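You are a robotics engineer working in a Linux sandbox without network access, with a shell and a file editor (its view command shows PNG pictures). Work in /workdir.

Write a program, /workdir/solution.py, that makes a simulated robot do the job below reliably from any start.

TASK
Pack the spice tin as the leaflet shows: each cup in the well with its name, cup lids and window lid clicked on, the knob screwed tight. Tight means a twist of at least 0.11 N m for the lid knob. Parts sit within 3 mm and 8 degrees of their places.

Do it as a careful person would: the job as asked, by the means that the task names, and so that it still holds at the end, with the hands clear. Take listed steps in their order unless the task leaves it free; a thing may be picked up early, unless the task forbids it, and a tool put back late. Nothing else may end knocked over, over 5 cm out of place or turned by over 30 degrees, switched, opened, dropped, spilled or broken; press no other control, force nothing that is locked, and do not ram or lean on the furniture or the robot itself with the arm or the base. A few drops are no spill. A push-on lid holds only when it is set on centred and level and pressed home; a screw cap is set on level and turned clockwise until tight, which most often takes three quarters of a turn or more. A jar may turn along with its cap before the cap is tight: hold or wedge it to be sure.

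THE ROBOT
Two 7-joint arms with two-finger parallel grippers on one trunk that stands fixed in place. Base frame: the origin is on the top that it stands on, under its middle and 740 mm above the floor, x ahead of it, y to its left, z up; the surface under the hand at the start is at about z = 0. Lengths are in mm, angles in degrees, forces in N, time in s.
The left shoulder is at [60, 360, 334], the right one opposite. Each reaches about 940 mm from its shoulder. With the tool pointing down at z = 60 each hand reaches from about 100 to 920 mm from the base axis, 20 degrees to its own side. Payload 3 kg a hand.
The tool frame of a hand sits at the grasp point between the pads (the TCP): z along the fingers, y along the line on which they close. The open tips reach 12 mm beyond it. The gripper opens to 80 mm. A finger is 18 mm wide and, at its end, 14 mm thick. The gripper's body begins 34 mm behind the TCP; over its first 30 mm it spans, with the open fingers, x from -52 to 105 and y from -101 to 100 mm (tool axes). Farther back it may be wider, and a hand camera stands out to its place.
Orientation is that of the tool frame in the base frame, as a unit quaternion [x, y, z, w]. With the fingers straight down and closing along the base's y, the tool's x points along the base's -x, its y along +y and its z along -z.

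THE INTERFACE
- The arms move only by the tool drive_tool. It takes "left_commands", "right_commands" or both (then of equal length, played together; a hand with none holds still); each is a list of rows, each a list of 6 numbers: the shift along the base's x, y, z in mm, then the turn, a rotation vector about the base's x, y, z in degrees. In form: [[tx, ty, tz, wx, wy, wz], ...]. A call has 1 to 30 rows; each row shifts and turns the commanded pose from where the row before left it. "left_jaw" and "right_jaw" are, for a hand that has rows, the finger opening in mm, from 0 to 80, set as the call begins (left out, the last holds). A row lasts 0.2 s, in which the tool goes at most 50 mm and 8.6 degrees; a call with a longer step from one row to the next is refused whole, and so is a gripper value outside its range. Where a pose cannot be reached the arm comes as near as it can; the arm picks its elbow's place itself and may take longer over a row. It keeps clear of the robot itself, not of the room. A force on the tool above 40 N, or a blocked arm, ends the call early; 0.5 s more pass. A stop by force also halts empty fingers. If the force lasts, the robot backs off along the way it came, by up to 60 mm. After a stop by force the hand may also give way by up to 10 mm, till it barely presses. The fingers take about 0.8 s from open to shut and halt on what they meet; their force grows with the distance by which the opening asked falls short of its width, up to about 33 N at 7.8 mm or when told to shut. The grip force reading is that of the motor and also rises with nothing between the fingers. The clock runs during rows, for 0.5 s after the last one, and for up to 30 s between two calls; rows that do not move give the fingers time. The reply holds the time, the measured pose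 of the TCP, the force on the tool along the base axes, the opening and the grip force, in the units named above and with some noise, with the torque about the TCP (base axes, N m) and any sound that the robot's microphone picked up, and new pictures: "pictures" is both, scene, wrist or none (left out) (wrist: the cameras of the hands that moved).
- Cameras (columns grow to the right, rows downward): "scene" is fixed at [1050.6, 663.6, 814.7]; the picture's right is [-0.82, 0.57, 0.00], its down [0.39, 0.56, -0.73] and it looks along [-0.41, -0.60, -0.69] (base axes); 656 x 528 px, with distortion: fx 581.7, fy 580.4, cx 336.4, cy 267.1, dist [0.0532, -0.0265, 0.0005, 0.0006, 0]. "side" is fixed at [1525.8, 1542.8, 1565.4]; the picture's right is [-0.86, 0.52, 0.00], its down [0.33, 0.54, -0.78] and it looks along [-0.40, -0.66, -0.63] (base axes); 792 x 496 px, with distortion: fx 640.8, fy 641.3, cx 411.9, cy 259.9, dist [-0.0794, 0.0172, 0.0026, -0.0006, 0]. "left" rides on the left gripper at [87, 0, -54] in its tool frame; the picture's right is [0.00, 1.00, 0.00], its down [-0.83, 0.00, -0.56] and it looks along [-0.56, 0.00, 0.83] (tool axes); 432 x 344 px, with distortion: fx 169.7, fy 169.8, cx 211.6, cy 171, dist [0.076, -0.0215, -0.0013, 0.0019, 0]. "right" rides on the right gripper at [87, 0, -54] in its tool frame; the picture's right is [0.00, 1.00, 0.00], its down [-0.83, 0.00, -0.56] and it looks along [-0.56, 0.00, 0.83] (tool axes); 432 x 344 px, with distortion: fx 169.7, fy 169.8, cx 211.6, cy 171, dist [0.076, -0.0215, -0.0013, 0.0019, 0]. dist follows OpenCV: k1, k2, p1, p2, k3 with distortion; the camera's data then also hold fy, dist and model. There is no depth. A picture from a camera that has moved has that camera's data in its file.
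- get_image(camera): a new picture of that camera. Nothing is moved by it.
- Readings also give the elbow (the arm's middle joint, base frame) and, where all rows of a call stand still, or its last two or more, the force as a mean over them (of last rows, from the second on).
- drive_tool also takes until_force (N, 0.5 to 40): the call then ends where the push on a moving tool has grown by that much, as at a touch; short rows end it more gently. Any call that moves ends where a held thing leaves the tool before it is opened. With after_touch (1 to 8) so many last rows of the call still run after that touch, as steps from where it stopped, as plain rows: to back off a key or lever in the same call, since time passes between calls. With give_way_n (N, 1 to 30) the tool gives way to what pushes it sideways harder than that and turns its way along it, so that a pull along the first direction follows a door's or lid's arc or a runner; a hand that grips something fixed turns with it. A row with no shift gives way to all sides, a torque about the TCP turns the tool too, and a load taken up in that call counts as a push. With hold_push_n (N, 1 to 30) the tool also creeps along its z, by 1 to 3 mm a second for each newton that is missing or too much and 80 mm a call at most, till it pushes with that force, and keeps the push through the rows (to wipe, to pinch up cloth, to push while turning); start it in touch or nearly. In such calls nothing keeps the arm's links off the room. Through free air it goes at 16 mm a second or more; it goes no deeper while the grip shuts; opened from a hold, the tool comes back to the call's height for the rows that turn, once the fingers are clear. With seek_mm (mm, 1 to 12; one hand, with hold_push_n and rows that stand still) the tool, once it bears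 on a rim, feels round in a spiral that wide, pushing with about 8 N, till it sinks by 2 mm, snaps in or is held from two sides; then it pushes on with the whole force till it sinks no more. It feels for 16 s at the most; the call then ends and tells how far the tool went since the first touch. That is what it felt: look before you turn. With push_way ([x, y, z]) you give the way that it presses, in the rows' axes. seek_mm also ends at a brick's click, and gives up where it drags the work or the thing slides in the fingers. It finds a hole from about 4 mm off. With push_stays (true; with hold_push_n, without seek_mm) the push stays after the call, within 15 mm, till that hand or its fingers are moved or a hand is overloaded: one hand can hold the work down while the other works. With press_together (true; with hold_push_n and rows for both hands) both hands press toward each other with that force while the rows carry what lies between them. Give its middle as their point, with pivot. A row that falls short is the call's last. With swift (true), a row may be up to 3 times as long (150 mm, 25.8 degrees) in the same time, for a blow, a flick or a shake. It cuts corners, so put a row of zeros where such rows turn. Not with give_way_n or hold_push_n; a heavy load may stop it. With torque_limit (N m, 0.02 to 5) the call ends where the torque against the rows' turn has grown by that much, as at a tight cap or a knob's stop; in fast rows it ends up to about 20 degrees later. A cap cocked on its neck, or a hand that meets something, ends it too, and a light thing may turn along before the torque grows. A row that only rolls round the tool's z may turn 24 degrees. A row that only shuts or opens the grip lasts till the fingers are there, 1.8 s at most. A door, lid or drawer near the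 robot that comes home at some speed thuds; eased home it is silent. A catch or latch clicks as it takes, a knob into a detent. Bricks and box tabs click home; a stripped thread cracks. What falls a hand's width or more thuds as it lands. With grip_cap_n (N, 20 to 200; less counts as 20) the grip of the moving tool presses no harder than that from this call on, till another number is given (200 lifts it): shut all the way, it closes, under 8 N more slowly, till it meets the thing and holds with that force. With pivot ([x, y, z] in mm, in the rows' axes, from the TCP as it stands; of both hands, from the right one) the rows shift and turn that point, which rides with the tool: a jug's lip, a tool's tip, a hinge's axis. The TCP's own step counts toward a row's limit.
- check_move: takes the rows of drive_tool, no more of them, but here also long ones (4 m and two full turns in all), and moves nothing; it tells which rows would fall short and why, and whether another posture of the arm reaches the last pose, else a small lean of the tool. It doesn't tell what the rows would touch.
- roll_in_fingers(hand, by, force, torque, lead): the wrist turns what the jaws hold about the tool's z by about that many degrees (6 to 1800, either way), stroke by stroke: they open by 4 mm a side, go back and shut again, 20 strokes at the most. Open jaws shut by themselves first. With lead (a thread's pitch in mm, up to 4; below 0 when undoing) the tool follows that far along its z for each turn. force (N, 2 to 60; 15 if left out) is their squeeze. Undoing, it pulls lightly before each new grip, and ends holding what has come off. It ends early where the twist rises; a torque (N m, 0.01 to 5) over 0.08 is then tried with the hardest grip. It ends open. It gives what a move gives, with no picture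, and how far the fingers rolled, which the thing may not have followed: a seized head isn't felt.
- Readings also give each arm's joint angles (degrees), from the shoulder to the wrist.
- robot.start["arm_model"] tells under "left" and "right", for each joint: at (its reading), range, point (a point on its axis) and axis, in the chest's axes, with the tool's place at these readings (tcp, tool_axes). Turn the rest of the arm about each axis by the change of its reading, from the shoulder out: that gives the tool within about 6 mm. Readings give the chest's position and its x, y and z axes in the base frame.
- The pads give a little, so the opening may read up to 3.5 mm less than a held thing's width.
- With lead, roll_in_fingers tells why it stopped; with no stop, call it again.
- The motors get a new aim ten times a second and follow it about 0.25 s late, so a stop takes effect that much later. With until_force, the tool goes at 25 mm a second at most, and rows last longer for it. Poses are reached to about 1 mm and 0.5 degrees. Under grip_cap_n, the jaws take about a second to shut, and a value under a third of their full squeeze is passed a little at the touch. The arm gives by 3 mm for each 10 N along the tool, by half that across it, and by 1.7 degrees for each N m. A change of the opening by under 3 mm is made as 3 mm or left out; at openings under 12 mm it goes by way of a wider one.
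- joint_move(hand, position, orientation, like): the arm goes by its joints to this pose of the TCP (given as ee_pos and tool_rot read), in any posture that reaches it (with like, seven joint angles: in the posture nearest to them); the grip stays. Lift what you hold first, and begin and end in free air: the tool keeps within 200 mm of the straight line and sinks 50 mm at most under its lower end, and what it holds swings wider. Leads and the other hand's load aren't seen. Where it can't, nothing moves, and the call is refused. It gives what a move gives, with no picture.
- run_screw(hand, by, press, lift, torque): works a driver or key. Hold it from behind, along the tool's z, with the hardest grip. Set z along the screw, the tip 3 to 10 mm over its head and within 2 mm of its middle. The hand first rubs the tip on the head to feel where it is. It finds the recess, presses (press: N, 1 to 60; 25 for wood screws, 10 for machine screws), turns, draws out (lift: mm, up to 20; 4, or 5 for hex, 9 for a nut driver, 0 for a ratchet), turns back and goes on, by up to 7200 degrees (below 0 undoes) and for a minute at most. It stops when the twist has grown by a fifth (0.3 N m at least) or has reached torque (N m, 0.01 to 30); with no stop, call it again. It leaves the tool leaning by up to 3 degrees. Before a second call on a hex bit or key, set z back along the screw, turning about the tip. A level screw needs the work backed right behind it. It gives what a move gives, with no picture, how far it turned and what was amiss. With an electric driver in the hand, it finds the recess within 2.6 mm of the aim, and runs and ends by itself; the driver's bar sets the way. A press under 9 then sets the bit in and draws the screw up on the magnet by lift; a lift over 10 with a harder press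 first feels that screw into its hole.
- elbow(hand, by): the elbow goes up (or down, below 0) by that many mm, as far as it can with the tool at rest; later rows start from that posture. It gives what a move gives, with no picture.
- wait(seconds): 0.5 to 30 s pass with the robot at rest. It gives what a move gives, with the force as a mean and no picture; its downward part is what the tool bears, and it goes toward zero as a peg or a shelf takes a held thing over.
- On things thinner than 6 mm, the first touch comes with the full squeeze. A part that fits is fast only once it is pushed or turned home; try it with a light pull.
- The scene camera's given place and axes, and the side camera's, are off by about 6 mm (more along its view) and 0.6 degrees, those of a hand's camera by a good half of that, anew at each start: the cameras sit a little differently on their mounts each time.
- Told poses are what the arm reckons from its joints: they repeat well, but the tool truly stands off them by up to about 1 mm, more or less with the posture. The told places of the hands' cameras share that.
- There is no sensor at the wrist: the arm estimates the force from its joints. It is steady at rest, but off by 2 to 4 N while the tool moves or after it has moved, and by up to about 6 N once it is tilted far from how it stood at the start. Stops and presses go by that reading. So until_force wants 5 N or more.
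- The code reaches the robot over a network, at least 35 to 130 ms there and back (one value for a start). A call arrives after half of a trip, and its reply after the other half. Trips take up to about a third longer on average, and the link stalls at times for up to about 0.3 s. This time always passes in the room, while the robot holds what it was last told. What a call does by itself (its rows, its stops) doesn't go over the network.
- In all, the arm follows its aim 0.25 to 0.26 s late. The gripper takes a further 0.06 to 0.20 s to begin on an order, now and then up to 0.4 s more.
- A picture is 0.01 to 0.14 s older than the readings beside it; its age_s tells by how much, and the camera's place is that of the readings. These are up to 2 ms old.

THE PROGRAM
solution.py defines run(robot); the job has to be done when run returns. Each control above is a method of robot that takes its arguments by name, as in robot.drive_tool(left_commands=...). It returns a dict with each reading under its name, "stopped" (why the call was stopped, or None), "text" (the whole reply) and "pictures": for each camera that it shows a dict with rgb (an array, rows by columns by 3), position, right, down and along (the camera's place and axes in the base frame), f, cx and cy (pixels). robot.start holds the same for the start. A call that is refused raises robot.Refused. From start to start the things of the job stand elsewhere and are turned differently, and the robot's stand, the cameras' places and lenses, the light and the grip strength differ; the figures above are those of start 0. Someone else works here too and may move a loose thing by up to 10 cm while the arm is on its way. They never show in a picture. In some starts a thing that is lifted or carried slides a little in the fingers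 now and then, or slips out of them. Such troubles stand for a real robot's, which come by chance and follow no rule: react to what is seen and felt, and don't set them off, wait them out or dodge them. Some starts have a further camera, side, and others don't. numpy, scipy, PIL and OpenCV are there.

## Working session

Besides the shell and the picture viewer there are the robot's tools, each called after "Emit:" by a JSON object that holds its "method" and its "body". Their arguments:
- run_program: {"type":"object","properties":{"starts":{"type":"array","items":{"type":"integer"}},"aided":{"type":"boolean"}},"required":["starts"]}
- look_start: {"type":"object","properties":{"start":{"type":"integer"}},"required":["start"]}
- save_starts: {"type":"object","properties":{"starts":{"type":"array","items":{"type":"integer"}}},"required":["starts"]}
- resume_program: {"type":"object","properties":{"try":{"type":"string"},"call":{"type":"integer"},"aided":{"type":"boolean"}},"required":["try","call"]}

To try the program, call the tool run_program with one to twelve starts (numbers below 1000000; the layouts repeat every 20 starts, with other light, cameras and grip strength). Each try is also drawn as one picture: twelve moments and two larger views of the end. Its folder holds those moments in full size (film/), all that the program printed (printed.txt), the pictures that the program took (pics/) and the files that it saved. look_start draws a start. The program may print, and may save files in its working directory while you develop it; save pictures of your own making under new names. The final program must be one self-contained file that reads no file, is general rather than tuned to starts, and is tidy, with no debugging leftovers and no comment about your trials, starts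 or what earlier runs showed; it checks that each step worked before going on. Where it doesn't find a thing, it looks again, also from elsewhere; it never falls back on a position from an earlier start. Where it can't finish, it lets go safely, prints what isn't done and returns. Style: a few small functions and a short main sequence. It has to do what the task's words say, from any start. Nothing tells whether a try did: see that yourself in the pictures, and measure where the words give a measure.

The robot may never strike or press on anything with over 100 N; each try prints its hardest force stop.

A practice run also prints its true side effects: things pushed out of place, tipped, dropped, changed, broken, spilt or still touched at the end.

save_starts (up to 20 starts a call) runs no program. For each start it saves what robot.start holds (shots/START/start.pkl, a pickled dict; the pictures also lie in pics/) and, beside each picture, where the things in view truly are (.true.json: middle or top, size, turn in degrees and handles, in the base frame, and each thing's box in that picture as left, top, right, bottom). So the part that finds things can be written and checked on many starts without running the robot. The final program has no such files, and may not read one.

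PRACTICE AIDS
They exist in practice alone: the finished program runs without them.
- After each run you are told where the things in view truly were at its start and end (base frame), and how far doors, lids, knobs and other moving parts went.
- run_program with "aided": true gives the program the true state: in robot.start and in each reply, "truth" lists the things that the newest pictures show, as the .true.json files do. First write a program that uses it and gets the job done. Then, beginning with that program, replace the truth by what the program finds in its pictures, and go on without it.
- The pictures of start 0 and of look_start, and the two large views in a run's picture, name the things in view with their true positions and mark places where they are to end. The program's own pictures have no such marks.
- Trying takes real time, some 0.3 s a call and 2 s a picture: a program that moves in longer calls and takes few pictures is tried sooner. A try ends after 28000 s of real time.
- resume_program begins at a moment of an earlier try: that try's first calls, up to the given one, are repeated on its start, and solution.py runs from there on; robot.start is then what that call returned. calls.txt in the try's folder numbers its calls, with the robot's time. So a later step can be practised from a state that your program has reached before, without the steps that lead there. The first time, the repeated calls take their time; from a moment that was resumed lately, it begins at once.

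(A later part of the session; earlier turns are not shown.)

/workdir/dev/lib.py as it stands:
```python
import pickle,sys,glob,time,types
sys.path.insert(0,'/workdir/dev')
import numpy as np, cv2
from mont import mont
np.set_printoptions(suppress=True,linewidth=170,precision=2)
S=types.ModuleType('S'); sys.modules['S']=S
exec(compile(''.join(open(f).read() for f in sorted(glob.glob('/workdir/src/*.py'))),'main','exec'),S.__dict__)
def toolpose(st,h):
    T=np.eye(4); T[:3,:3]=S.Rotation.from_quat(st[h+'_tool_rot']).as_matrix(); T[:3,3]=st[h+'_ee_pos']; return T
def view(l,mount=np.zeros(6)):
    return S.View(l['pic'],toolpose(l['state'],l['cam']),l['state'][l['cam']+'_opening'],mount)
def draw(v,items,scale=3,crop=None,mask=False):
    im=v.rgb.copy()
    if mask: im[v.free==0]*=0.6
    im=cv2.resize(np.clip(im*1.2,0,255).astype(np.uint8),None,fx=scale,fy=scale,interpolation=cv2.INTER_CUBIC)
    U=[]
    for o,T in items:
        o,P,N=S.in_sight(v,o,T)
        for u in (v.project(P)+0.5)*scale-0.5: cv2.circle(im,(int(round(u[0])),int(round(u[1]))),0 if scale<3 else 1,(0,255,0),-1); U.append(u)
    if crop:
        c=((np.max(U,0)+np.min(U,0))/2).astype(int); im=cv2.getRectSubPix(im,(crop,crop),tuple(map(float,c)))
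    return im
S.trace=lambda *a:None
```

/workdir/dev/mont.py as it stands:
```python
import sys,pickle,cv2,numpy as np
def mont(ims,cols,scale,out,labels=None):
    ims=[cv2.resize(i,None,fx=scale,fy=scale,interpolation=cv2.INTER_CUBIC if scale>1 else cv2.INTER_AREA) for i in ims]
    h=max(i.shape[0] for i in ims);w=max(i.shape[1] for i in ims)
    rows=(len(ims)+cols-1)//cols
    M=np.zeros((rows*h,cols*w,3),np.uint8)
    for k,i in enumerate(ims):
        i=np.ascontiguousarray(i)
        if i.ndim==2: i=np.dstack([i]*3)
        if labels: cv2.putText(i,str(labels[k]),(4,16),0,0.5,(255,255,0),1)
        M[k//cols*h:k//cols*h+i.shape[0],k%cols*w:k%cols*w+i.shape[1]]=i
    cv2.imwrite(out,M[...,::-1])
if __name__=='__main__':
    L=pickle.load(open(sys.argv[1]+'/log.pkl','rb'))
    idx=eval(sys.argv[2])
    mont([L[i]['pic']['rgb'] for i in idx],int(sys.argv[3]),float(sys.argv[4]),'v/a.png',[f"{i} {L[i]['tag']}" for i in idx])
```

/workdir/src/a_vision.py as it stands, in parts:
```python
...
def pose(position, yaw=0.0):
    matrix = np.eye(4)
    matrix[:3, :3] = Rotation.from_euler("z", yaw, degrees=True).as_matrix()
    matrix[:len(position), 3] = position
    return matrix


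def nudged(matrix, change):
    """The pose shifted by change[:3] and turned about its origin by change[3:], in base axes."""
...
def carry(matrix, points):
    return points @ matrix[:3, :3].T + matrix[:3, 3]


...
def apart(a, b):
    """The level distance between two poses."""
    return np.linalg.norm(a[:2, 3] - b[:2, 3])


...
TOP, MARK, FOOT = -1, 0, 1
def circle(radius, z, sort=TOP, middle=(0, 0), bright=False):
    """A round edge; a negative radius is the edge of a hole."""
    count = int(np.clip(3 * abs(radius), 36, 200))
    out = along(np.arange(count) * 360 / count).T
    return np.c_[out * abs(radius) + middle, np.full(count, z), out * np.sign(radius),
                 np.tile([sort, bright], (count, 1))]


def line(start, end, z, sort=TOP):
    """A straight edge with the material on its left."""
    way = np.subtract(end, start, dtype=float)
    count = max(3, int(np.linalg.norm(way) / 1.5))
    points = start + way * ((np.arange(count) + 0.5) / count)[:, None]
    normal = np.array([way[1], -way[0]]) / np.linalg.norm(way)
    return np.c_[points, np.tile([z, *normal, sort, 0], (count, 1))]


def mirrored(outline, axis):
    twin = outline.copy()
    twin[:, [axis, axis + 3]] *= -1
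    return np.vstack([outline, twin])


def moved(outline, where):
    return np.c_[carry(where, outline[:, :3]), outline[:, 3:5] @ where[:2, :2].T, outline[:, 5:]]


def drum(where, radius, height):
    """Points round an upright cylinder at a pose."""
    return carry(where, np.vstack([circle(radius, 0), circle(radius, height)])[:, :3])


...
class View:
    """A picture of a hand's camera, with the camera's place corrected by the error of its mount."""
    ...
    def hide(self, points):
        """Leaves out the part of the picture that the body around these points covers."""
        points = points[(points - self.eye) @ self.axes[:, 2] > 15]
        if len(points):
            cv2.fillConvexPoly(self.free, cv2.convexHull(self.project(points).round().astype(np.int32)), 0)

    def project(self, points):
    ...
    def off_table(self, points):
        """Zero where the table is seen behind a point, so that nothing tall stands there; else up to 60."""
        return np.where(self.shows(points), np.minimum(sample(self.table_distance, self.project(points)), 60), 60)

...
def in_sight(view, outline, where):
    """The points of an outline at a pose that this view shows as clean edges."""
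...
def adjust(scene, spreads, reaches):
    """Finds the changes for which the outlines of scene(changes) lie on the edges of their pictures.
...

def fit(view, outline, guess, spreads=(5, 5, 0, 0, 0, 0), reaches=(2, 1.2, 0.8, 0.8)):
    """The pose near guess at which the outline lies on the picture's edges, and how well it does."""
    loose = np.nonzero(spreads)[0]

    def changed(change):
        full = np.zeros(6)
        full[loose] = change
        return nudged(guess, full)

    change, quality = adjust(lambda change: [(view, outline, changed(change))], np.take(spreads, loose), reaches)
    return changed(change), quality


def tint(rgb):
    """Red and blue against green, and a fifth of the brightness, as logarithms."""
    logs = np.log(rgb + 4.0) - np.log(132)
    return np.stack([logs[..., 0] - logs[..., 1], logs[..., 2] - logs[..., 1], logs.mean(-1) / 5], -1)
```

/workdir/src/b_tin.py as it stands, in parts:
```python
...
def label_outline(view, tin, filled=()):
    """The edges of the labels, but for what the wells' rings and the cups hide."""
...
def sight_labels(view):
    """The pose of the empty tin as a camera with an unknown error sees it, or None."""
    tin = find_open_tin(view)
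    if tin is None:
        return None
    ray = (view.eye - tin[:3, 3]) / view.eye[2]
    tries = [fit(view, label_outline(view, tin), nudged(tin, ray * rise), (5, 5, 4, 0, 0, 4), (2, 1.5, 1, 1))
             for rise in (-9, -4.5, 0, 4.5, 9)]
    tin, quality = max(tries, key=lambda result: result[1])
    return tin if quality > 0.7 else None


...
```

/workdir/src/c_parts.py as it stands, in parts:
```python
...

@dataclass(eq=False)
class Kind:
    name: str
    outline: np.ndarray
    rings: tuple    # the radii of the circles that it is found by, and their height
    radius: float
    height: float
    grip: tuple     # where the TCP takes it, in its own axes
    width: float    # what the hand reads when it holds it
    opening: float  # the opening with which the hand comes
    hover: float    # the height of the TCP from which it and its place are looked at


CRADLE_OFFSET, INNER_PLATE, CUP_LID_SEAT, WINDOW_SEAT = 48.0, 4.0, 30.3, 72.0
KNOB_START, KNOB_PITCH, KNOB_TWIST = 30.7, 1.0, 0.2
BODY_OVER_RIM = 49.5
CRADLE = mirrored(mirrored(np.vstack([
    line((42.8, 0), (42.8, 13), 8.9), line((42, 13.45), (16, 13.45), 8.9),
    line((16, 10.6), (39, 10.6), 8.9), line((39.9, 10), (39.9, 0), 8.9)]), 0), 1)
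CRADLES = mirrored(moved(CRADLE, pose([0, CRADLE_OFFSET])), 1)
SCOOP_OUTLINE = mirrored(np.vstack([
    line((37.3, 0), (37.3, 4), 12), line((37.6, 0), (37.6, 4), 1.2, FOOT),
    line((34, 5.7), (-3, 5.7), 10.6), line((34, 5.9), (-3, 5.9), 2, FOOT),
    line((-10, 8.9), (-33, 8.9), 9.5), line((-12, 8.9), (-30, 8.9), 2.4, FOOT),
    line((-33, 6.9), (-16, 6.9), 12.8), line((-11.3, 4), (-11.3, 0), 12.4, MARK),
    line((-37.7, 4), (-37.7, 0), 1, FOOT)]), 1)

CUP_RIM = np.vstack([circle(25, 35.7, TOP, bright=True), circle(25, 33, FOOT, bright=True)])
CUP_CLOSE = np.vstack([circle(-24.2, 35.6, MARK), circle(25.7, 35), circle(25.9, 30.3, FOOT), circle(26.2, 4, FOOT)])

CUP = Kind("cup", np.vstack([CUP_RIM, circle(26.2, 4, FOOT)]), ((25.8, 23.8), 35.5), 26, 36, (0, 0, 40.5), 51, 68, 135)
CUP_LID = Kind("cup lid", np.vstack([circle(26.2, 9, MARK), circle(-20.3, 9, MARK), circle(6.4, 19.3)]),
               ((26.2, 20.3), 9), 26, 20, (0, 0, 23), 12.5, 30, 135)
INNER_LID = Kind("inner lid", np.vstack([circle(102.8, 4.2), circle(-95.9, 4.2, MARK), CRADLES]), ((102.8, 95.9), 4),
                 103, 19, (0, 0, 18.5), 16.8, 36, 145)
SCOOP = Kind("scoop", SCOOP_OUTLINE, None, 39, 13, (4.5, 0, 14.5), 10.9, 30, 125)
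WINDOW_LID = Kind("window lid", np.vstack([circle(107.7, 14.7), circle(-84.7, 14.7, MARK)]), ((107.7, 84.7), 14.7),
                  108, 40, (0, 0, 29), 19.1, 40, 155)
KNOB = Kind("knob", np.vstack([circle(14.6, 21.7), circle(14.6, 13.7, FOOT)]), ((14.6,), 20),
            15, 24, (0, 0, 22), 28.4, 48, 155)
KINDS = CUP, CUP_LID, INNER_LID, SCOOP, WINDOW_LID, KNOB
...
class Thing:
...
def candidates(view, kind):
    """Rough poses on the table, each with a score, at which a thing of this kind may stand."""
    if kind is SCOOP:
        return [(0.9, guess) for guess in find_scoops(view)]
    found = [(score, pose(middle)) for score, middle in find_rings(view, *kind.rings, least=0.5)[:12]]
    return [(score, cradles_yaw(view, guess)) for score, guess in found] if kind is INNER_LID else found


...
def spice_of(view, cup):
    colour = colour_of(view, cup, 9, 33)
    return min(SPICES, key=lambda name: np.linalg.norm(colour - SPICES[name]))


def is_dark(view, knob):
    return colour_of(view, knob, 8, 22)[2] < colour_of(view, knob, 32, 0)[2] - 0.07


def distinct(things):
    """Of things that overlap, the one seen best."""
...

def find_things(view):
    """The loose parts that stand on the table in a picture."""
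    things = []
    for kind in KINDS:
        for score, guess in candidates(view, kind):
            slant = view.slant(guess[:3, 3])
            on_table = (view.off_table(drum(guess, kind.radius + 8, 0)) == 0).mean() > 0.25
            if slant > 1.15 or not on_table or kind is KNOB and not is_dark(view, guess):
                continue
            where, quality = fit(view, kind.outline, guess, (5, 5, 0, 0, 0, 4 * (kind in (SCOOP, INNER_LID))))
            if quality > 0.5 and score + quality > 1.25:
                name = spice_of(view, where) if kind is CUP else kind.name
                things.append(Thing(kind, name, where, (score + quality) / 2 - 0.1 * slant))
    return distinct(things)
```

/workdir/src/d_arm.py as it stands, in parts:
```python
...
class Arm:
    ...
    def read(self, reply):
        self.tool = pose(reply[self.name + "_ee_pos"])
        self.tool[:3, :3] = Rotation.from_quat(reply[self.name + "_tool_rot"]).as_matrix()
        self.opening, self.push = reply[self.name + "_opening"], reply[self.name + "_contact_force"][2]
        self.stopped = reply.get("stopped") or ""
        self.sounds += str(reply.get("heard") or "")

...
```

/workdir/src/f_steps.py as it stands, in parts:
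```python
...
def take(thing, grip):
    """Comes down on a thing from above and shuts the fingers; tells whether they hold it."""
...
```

```bash
cd /workdir; cl() { sed 's/array//g' | cut -c1-170; }; echo 31; sed -n '/fetch inner lid/,$p' runs/018_start31/trace.txt | grep -v press | cl; echo 33; tail -7 runs/018_start33/trace.txt | cl
```

```text
31
[406 p82 587s]  fetch inner lid right yaw 27 plain True [ 514. -323.] [(([ 514.6, -322.7]), 0.8)]
[409 p83 591s]   second [ 0.2 -0.1] -0.1 0.77
[410 p83 593s]   take inner lid [ 514.6 -322.7   18.5] short -0.1 [ 515.3 -322.3   18.4]
[411 p83 594s]   width 16.7
[414 p84 600s]   hold [-0.2  0.3  0.3] tilt 0.4 0.88
[414 p84 600s]   track (([502. , -87.6]), 92.5) 0.8
[418 p84 604s]   entry [ 0.1  0.2 27.9]
[419 p84 609s]   set [502.6 -87.4  76.7] gap -0.4 [503.  -87.7  76.3] 2.5 
[423 p85 613s]   inspect [ 0.5 -0.3 -0.7] tilt 0.4 yaw -0.2 0.84
[423 p85 613s]   inspect flat [ 0.5 -0.1  0. ] 0.76
[425 p86 616s]  fetch first scoop right yaw -246 plain False [ 647.8 -213.2] [(([ 647.6, -213.2]), 0.82)]
[429 p87 622s]   second [0.4 0.2] 0.4 0.88
[430 p87 623s]   take scoop [ 647.9 -198.2   14.5] short 0.2 [ 647.7 -198.8   14.7]
[431 p87 624s]   width 11.0
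[432 p87 627s]   aside [ 679.2 -230.9   14.7]
[439 p88 639s]  fetch first scoop right yaw -268 plain True [ 680.  -245.2] [(([ 685.5, -243.2]), 0.68)]
[442 p89 643s]   second [-0.1  0.8] 0.4 0.72
[443 p89 645s]   take scoop [ 683.4 -239.2   14.5] short 0.1 [ 682.8 -238.9   14.6]
[444 p89 646s]   width 11.0
[447 p90 652s]   hold [-0.2  0.  -0.3] tilt 0.7 0.47
[447 p90 652s]   aside [ 679.8 -240.2   14.6]
[455 p91 665s]  fetch first scoop right yaw -268 plain True [ 680.  -245.2] [(([ 680.1, -246. ]), 0.86)]
[458 p92 669s]   second [0.3 0.9] -1.1 0.89
[459 p92 671s]   take scoop [ 679.9 -241.5   14.5] short -0.3 [ 680.3 -241.4   14.2]
[460 p92 672s]   width 11.0
[463 p93 677s]   hold [-0.4  0.  -0.6] tilt 0.6 0.63
[463 p93 677s]   track (([501.9, -88.1]), 92.4) 0.86
[463 p93 677s]   base [0.1 0.1] 0.89
[469 p93 683s]   entry [ 0.2 -0.1  8.9]
[470 p93 686s]   set [550.1 -82.2  75.7] gap 0.6 [550.7 -81.7  76.3] 2.3 
[474 p94 690s]   inspect [ 0.2  0.7 -0.2] tilt 0.4 yaw -1.6 0.64
[474 p94 690s]   inspect flat [0.1 0.6 0. ] 0.73
[478 p95 697s]  fetch second scoop left yaw -87 plain True [659.   90.3] [(([658.6,  94.4]), 0.81)]
[481 p96 701s]   second [ 0.1 -0.7] 0.2 0.84
[482 p96 703s]   take scoop [658.4  98.9  14.5] short 0.3 [658.6  98.6  14.8]
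[483 p96 704s]   width 11.0
[486 p97 710s]   hold [ 2.1 -0.2 -0.8] tilt 0.2 0.22
[486 p97 710s]   aside [ 439.8 -321.    14.8]
[498 p98 734s]  fetch second scoop right yaw -268 plain True [ 440.  -325.2] [(([ 441. , -330.2]), 0.89)]
[501 p99 738s]   second [ 0.5 -0. ] -0.7 0.81
[502 p99 740s]   take scoop [ 440.8 -325.7   14.5] short 0.0 [ 440.6 -325.8   14.5]
[503 p99 741s]   width 11.0
[506 p100 746s]   hold [-0.8 -0.5  0.3] tilt 0.5 0.71
[506 p100 746s]   track (([501.9, -87.3]), 93.2) 0.69
[506 p100 746s]   base [0. 0.] 0.79
[509 p100 750s]   entry [-0.1 -0.   9. ]
[510 p100 753s]   set [453.6 -86.4  76.9] gap -0.4 [453.6 -86.5  76.5] 1.3 
[514 p101 757s]   inspect [-0.4 -1.2  0.6] tilt 0.9 yaw 0.3 0.81
[514 p101 757s]   inspect flat [-0.5 -0.7  0. ] 0.78
[518 p102 763s]  fetch window lid left yaw -40 plain True [506.3 162.4] [(([506.6, 163.6]), 0.77)]
[521 p103 767s]   second [-0.3 -0.2] 0.0 0.88
[522 p103 770s]   take window lid [506.6 163.6  29. ] short -0.1 [506.9 164.   28.9]
[523 p103 771s]   width 19.1
[526 p104 776s]   hold [-0.2  0.3  0.5] tilt 0.4 0.88
[526 p104 776s]   track (([502.5, -87.7]), 92.2) 0.56
[531 p104 781s]   entry [ 0.1 -0.2 14.1]
[532 p104 784s]   set [502.3 -87.9 101.4] gap 0.8 [502.6 -88.1 102.2] -0.5 
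[544 p105 795s]   inspect [ 0.2 -0.3  0. ] tilt 0.1 yaw 0.0 0.94
[544 p105 795s]   inspect flat [ 0.1 -0.4  0. ] 0.93
[547 p106 801s]  fetch knob right yaw 20 plain True [ 730.5 -519.4] [(([ 731.1, -519.4]), 0.85)]
[551 p107 806s]   second [-0.5 -0.4] 0.0 0.98
[552 p107 808s]   take knob [ 731.1 -519.4   22. ] short 0.4 [ 730.9 -519.    22.4]
[553 p107 809s]   width 28.1
[557 p108 817s]   hold [ 0.2 -0.2  0. ] tilt 0.1 0.67
[557 p108 817s]   track (([502.4, -87.7]), 92.2) 0.88
[557 p108 817s]   base [-0.  0.] 0.87
[563 p108 822s]   entry [ 0.3  0.4 13.8]
[564 p108 826s]   set [502.7 -87.9 125.1] gap -0.9 [502.4 -87.6 124.2] 2.8 
[565 p108 875s]    roll 720.0 [502.3 -88.  122.7] 
[566 p108 934s] STOP the twist at the wrist rose to the torque asked for None
[566 p108 934s]    roll 1397.0 [502.7 -87.8 119.5] the twist at the wrist rose to the torque asked for
[569 p109 936s]   inspect [-2.4 -1.1 -2.5] tilt 1.1 yaw 0.0 0.81
[569 p109 936s]   inspect flat [-5.  -1.9  0. ] 0.56
[570 p109 940s] END None
33
[215 p62 333s]  fetch rock salt right yaw -80 plain True [ 548.5 -609.6] []
[219 p64 338s]  fetch rock salt right yaw -70 plain True [ 548.5 -609.4] []
[223 p66 342s]  fetch rock salt right yaw -80 plain True [ 548.3 -609.6] []
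[227 p68 347s]  fetch rock salt right yaw -80 plain True [ 547.9 -609.3] []
[231 p70 351s]  fetch rock salt right yaw -70 plain True [ 548.5 -609.3] []
[235 p72 356s]  fetch rock salt right yaw -80 plain True [ 548.2 -609.7] []
[238 p73 362s] END None
```

```bash
cd /workdir && cl() { sed 's/array//g' | cut -c1-170; }; grep -B5 -A8 "SLIP the cup" runs/018_start32/trace.txt | cl;  sed -n '/fetch first scoop/,$p' runs/018_start32/trace.txt | grep -v press | head -30| cl
```

```text
[173 p46 254s]   second [-0.5 -0. ] 0.0 0.72
[174 p46 256s]   take mustard [ 662.7 -493.5   40.5] short 0.1 [ 662.4 -493.6   40.6]
[175 p46 258s]   width 51.2
[177 p46 262s] STOP stopped in row 6 (right hand): the held thing left the tool; the commanded pose is now the measured one None
[177 p46 262s] HEARD thud
[177 p46 262s]   SLIP the cup slipped out of the fingers [ 616.2 -332.7  134.6]
[187 p51 275s] survey [('cup lid', ([720.,  79.]), 0.9), ('cup lid', ([673., 363.]), 0.89), ('cup lid', ([427., 436.]), 0.89), ('cup lid', ([695., 252.]), 0.85), ('window
[189 p52 278s]  fetch mustard right yaw 10 plain True [ 665.7 -392.2] [(([ 663.9, -392.9]), 0.91)]
[192 p53 282s]   second [-0.6  0.1] 0.0 0.7
[193 p53 283s]   take mustard [ 663.9 -392.9   40.5] short -0.4 [ 664.3 -392.7   40.1]
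[194 p53 285s]   width 50.8
[197 p54 291s]   hold [ 0.6  0.6 -0.2] tilt 0.3 0.94
[197 p54 291s]   track (([500.2, -96.6]), -179.3) 0.71
[203 p54 298s]   entry [ 0.  -0.4 11.4]
[463 p94 662s]  fetch first scoop right yaw 54 plain False [650.8 -45.7] []
[468 p96 667s]  fetch first scoop right yaw 53 plain False [650.6 -51.5] [(([650.6, -51.5]), 0.71)]
[471 p97 671s]   second [-0.   0.1] -0.6 0.84
[472 p97 673s]   take scoop [650.6 -36.5  17. ] short 0.1 [650.9 -36.4  17.1]
[473 p97 674s]   width 11.0
[474 p97 677s]   aside [684.9  44.6  17.1]
[482 p98 697s]  fetch first scoop left yaw 1 plain True [700.   44.6] [(([697.6,  36.7]), 0.73)]
[486 p99 706s]  fetch first scoop right yaw -249 plain False [ 643.9 -216.4] [(([ 644. , -217.1]), 0.81)]
[489 p100 710s]   second [-0.2  0.1] 0.4 0.87
[490 p100 711s]   take scoop [ 644.2 -202.1   14.5] short -0.8 [ 644.5 -202.    13.7]
[491 p100 712s]   width 11.0
[492 p100 715s]   aside [ 665.8 -250.3   13.7]
[500 p101 734s]  fetch first scoop right yaw -19 plain True [ 680.  -255.4] [(([ 680.1, -247.7]), 0.74)]
[504 p102 739s]   second [-0.5 -0.2] 0.8 0.82
[505 p102 741s]   take scoop [ 675.6 -248.2   14.5] short 0.2 [ 675.6 -248.    14.7]
[506 p102 742s]   width 11.0
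[509 p103 747s]   hold [-1.2  0.2  0.4] tilt 2.5 0.39
[509 p103 747s]   aside [ 675.5 -255.6   14.7]
[517 p104 761s]  fetch first scoop right yaw 1 plain True [ 680.  -255.4] [(([ 683.3, -255.3]), 0.74)]
[520 p105 765s]   second [0.2 0.5] 2.0 0.89
[521 p105 767s]   take scoop [ 678.8 -255.2   14.5] short -0.5 [ 678.8 -254.9   14. ]
[522 p105 768s]   width 11.0
[525 p106 774s]   hold [-0.2  0.3  0.7] tilt 1.4 0.39
[525 p106 774s]   aside [ 675.5 -255.4   14. ]
[533 p107 788s]  fetch first scoop right yaw 1 plain True [ 680.  -255.4] [(([ 681.3, -254.7]), 0.75)]
[536 p108 792s]   second [-0.1 -0. ] 1.6 0.9
[537 p108 794s]   take scoop [ 676.8 -254.6   14.5] short 0.3 [ 676.9 -254.2   14.8]
[538 p108 795s]   width 11.0
[541 p109 801s]   hold [-0.2  0.2 -0.3] tilt 0.5 0.45
[541 p109 801s]   aside [ 675.6 -255.5   14.8]
```

```bash
cd /workdir && cat > dev/t.py <<'EOF'
from lib import *
ims=[]
for r,idx in (('018_start31',(90,93,97,100)),('018_start32',(103,106))):
    L=pickle.load(open(f'runs/{r}/log.pkl','rb'))
    for i in idx:
        l=L[i]; v=view(l,l['mount'])
        t=[t for t in l['truth'] if 'scoop' in t['name'] and t['centre'][2]>100]
        print(t and (S.carry(np.linalg.inv(v.tool),np.array(t[0]['centre'])),t[0]['tilt']), l['grip'][:3,3])
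        ims.append(draw(v,[(S.SCOOP.outline,v.tool@l['grip'])],3,420,True))
L=pickle.load(open(f'runs/018_start33/log.pkl','rb'))
l=L[62]; v=view(l,l['mount'])
ims+= [l['pic']['rgb'][:,:420],(np.minimum(v.table_distance,20)*12).astype(np.uint8)[:,:420]]
mont(ims,4,1,'v/a.png')
EOF
python3 dev/t.py
```

```text
(array([6.11, 0.15, 7.89]), 0) [ 4.99 -0.   14.6 ]
(array([ 4.91, -0.43,  8.  ]), 0) [ 4.52  0.   14.21]
(array([-7.95, -0.3 ,  7.94]), 0) [-4.23 -0.   14.79]
(array([ 4.68, -0.64,  8.33]), 0) [ 4.43 -0.   14.5 ]
(array([-6.22,  0.21,  8.49]), 0) [-4.48 -0.   14.7 ]
(array([-4.53,  0.58,  7.19]), 0) [-4.51 -0.   13.99]
```

View /workdir/v/a.png

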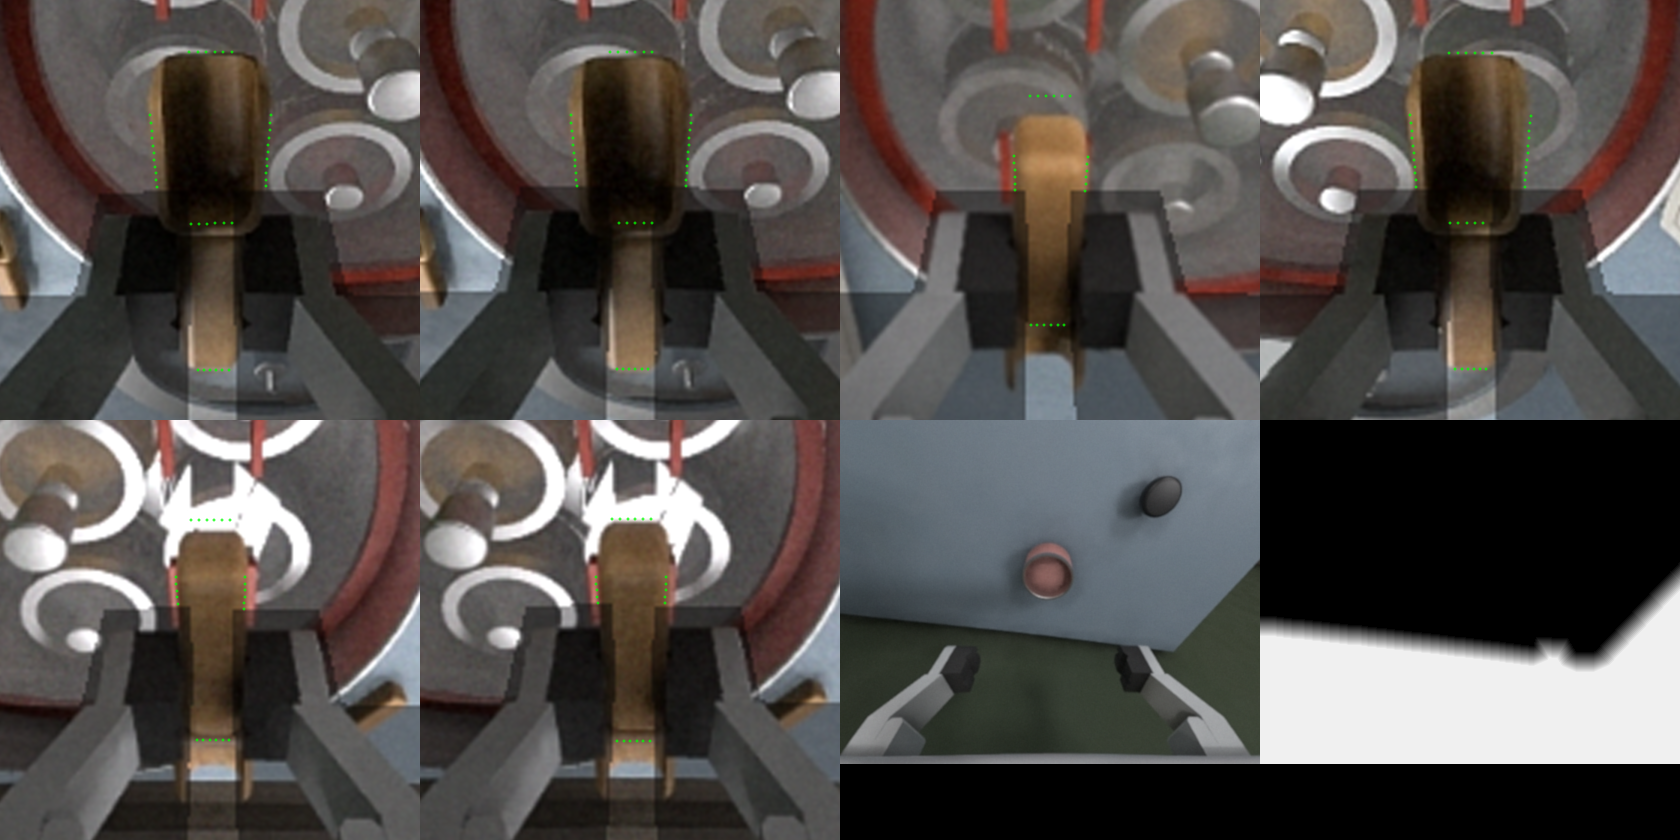

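```bash
cd /workdir && cat > dev/t.py <<'EOF'
from lib import *
ims=[]
def zoom(v,T,sc=5,crop=560):
    w=S.View.__new__(S.View); w.__dict__.update(v.__dict__); w.rgb=(v.rgb/255)**0.6*212
    im=draw(w,[],sc); 
    o,P,N=S.in_sight(v,S.SCOOP.outline,T)
    for u in (v.project(P)+0.5)*sc-0.5: cv2.circle(im,(int(round(u[0])),int(round(u[1]))),1,(0,255,0),-1)
    c=(v.project(T[None,:3,3]+[0,0,6])[0]+0.5)*sc
    return cv2.getRectSubPix(im,(crop*6//10,crop+60),tuple(map(float,c)))
for r,idx in (('018_start31',(92,96,99,89,87)),('018_start32',(102,105,108,97,100))):
    L=pickle.load(open(f'runs/{r}/log.pkl','rb'))
    for i in idx:
        l=L[i]; v=view(l,l['mount'])
        t=min([t for t in l['truth'] if 'scoop' in t['name']],key=lambda t:np.linalg.norm(t['centre']-v.tool[:3,3]))
        T=S.pose(t['centre'][:2],t['yaw'])
        W,q=S.fit(v,S.SCOOP.outline,T,(2,2,0,0,0,2))
        print(i,(np.linalg.inv(T)@W)[:2,3],round(q,2))
        ims.append(zoom(v,W))
mont(ims,5,1,'v/a.png')
EOF
python3 dev/t.py
```

```text
92 [ 0.95 -0.41] 0.89
96 [0.17 0.11] 0.92
99 [ 0.78 -0.42] 0.74
89 [ 0.45 -0.19] 0.73
87 [ 0.98 -0.03] 0.88
102 [0.29 0.72] 0.9
105 [ 0.39 -0.29] 0.89
108 [-0.17  0.7 ] 0.9
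97 [-0.31 -0.6 ] 0.85
100 [0.04 0.13] 0.86
```

View /workdir/v/a.png

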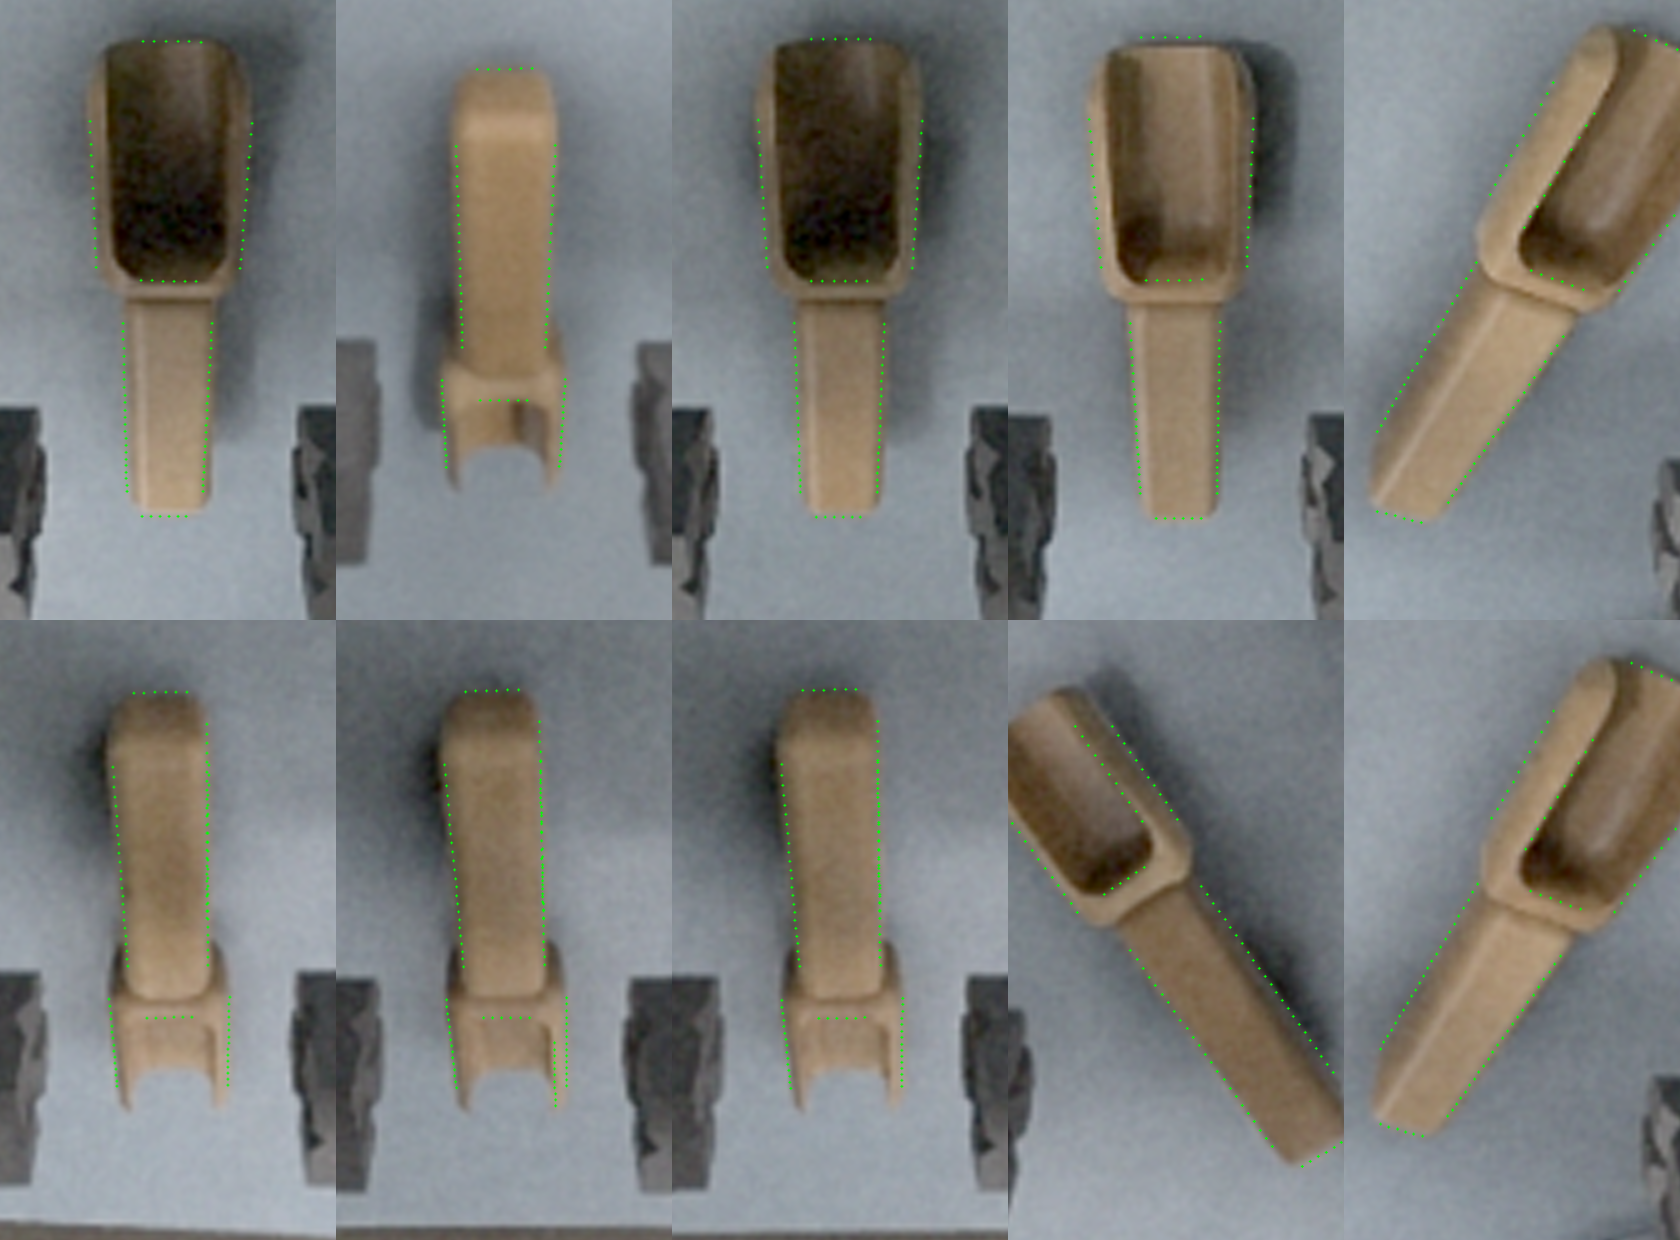

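```bash
cd /workdir && python3 - <<'EOF'
p='src/a_vision.py'; s=open(p).read()
a=s.index('def fit(view'); b=s.index('def tint(')
s=s[:a]+'''def fit(view, outline, guess, spreads=(5, 5, 0, 0, 0, 0), reaches=(2, 1.2, 0.8, 0.8)):
    """The pose near guess at which the outline lies on the picture's edges, and how well it does.

    spreads say how far it may well be shifted along its own axes and turned about them.
    """
    loose = np.nonzero(spreads)[0]

    def changed(change):
        full = np.zeros(6)
        full[loose] = change
        return guess @ nudged(np.eye(4), full)

    change, quality = adjust(lambda change: [(view, outline, changed(change))], np.take(spreads, loose), reaches)
    return changed(change), quality


def best_fit(view, outlines, guesses, *how):
    """The best fit of any of the outlines from any of the guesses; a later one must be clearly better."""
    fits = [fit(view, outline, guess, *how) for guess in guesses for outline in outlines]
    most = max(quality for _, quality in fits)
    return next(result for result in fits if result[1] > most - 0.04)


'''+s[b:]
s=s.replace('''def line(start, end, z, sort=TOP):''','''def line(start, end, z, sort=TOP, spacing=1.5):''')
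s=s.replace("int(np.linalg.norm(way) / 1.5))","int(np.linalg.norm(way) / spacing))")
open(p,'w').write(s)

p='src/b_tin.py'; s=open(p).read()
s=s.replace('''    tries = [fit(view, label_outline(view, tin), nudged(tin, ray * rise), (5, 5, 4, 0, 0, 4), (2, 1.5, 1, 1))
             for rise in (-9, -4.5, 0, 4.5, 9)]
    tin, quality = max(tries, key=lambda result: result[1])
''','''    guesses = [nudged(tin, ray * rise) for rise in (0, -4.5, 4.5, -9, 9)]
    tin, quality = best_fit(view, [label_outline(view, tin)], guesses, (5, 5, 4, 0, 0, 4), (2, 1.5, 1, 1))
''')
open(p,'w').write(s)

p='src/c_parts.py'; s=open(p).read()
a=s.index('@dataclass(eq=False)\nclass Kind'); b=s.index('@dataclass(eq=False)\nclass Thing')
s=s[:a]+'''@dataclass(eq=False)
class Kind:
    name: str
    outlines: list  # the ways it may look; the last one is how it looks between the fingers
    rings: tuple    # the radii of the circles that it is found by, and their height
    radius: float
    height: float
    grip: tuple     # where the TCP takes it, in its own axes
    width: float    # what the hand reads when it holds it
    opening: float  # the opening with which the hand comes
    hover: float    # the height of the TCP from which it and its place are looked at
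    round: bool = True


CRADLE_OFFSET, INNER_PLATE, CUP_LID_SEAT, WINDOW_SEAT = 48.0, 4.0, 30.3, 72.0
KNOB_START, KNOB_PITCH, KNOB_TWIST = 30.7, 1.0, 0.2
BODY_OVER_RIM = 49.5

CUP_RIMS = [np.vstack([circle(25, 35.7, bright=True), circle(25, 33, FOOT, bright=True)]),
            np.vstack([circle(-24.2, 35.6, MARK), circle(25.7, 35), circle(25.9, 30.3, FOOT)])]
CRADLE = mirrored(mirrored(np.vstack([
    line((42.8, 0), (42.8, 13), 8.9), line((42, 13.45), (16, 13.45), 8.9),
    line((16, 10.6), (39, 10.6), 8.9), line((39.9, 10), (39.9, 0), 8.9)]), 0), 1)
CRADLES = mirrored(moved(CRADLE, pose([0, CRADLE_OFFSET])), 1)
SCOOP_OUTLINE = mirrored(np.vstack([
    line((37.2, 0), (37.2, 4), 11.8, TOP, 0.4), line((37.6, 0), (37.6, 4), 1.2, FOOT, 0.4),
    line((34, 5.7), (-3, 5.7), 10.6), line((34, 5.9), (-3, 5.9), 2, FOOT),
    line((-10, 8.8), (-33, 8.8), 9.5), line((-12, 8.9), (-30, 8.9), 2.4, FOOT),
    line((-33, 6.9), (-16, 6.9), 12.8), line((-11.1, 4), (-11.1, 0), 12.4, FOOT, 0.6),
    line((-37.6, 4), (-37.6, 0), 1, FOOT, 0.4), line((-37.6, 3), (-37.6, 0), 2, TOP, 0.4)]), 1)

CUP = Kind("cup", [np.vstack([rim, circle(26.2, 4, FOOT)]) for rim in CUP_RIMS],
           ((25.8, 23.8), 34), 26, 36, (0, 0, 40.5), 51, 68, 135)
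CUP_LID = Kind("cup lid", [np.vstack([circle(26.2, 9, MARK), circle(-20.3, 9, MARK), circle(6.4, 19.3)])],
               ((26.2, 20.3), 9), 26, 20, (0, 0, 23), 12.5, 30, 135)
INNER_LID = Kind("inner lid", [np.vstack([circle(102.8, 4.2), circle(-95.9, 4.2, MARK), CRADLES])],
                 ((102.8, 95.9), 4), 103, 19, (0, 0, 18.5), 16.8, 36, 145, round=False)
SCOOP = Kind("scoop", [SCOOP_OUTLINE], None, 39, 13, (4.5, 0, 14.5), 10.9, 30, 125, round=False)
WINDOW_LID = Kind("window lid", [np.vstack([circle(107.7, 14.7), circle(-84.7, 14.7, MARK)])],
                  ((107.7, 84.7), 14.7), 108, 40, (0, 0, 29), 19.1, 40, 155)
KNOB = Kind("knob", [np.vstack([circle(14.6, 21.7), circle(14.6, 13.7, FOOT)])],
            ((14.6,), 20), 15, 24, (0, 0, 22), 28.4, 48, 155)
KINDS = CUP, CUP_LID, INNER_LID, SCOOP, WINDOW_LID, KNOB


'''+s[b:]
a=s.index('def find_things')
s=s[:a]+'''def locate(view, kind, guess, outlines=None):
    """The level pose near guess at which the picture shows a part, and how well it does."""
    guesses = [guess @ pose([shift, 0]) for shift in ((0, -3, 3, -6, 6) if kind is SCOOP else (0,))]
    return best_fit(view, outlines or kind.outlines, guesses, (4, 4, 0, 0, 0, 4 * (not kind.round)))


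def find_things(view, known=()):
    """The loose parts that stand on the table in a picture; the known ones are tried at their places, too."""
    things = []
    for kind in KINDS:
        for score, guess in candidates(view, kind) + [(0.7, thing.pose) for thing in known if thing.kind is kind]:
            slant = view.slant(guess[:3, 3])
            on_table = (view.off_table(drum(guess, kind.radius + 8, 0)) == 0).mean() > 0.25
            if slant > 1.15 or not on_table or kind is KNOB and not is_dark(view, guess):
                continue
            where, quality = locate(view, kind, guess)
            if quality > 0.5 and score + quality > 1.25:
                name = spice_of(view, where) if kind is CUP else kind.name
                things.append(Thing(kind, name, where, (score + quality) / 2 - 0.1 * slant))
    return distinct(things)
'''
open(p,'w').write(s)
EOF
cat > dev/t.py <<'EOF'
from lib import *
K={'spice scoop':S.SCOOP,'cup lid':S.CUP_LID,'inner lid':S.INNER_LID}
R={}
for r in ('018_start31','018_start32','018_start33'):
    L=pickle.load(open(f'runs/{r}/log.pkl','rb'))
    for i,l in enumerate(L):
        if i<21 or l['held'] or l['state'][l['cam']+'_ee_pos'][2]<100: continue
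        v=view(l,l['mount'])
        if S.apart(v.tool,l['tin'])<100: continue
        v.hide(S.drum(l['tin'],109,85))
        t0=time.time(); F=S.find_things(v); dt=time.time()-t0
        for t in l['truth']:
            k=S.CUP if t['name'].endswith(' cup') else K.get(t['name'])
            if k and t['foot_top_z'][0]<1 and np.hypot(*(t['centre'][:2]-v.tool[:2,3]))<30:
                f=[f for f in F if f.kind is k and np.hypot(*(f.pose[:2,3]-t['centre'][:2]))<12]
                if not f: print('missed',r,i,t['name']); continue
                e=f[0].pose[:2,3]-t['centre'][:2]; R.setdefault(k.name,[]).append([*e,f[0].score,dt])
                if np.hypot(*e)>1.9: print(r,i,t['name'],e,f[0].score)
for k,v in R.items(): v=np.array(v); print(k,len(v),v.mean(0),v.std(0),v.min(0))
EOF
python3 dev/t.py
```

```text
018_start33 66 rock salt cup [0.33 2.98] 0.6151333496446489
cup 47 [ 0.54 -0.08  0.8   0.35] [0.62 0.76 0.1  0.1 ] [-0.55 -1.3   0.62  0.22]
cup lid 10 [-0.58  0.35  0.89  0.3 ] [0.4  0.34 0.06 0.04] [-1.11 -0.12  0.78  0.22]
inner lid 2 [-0.45  0.06  0.8   0.25] [0.01 0.27 0.   0.  ] [-0.45 -0.22  0.8   0.25]
scoop 19 [ 0.   -0.1   0.79  0.29] [0.38 0.52 0.05 0.12] [-0.9  -0.79  0.72  0.22]
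```

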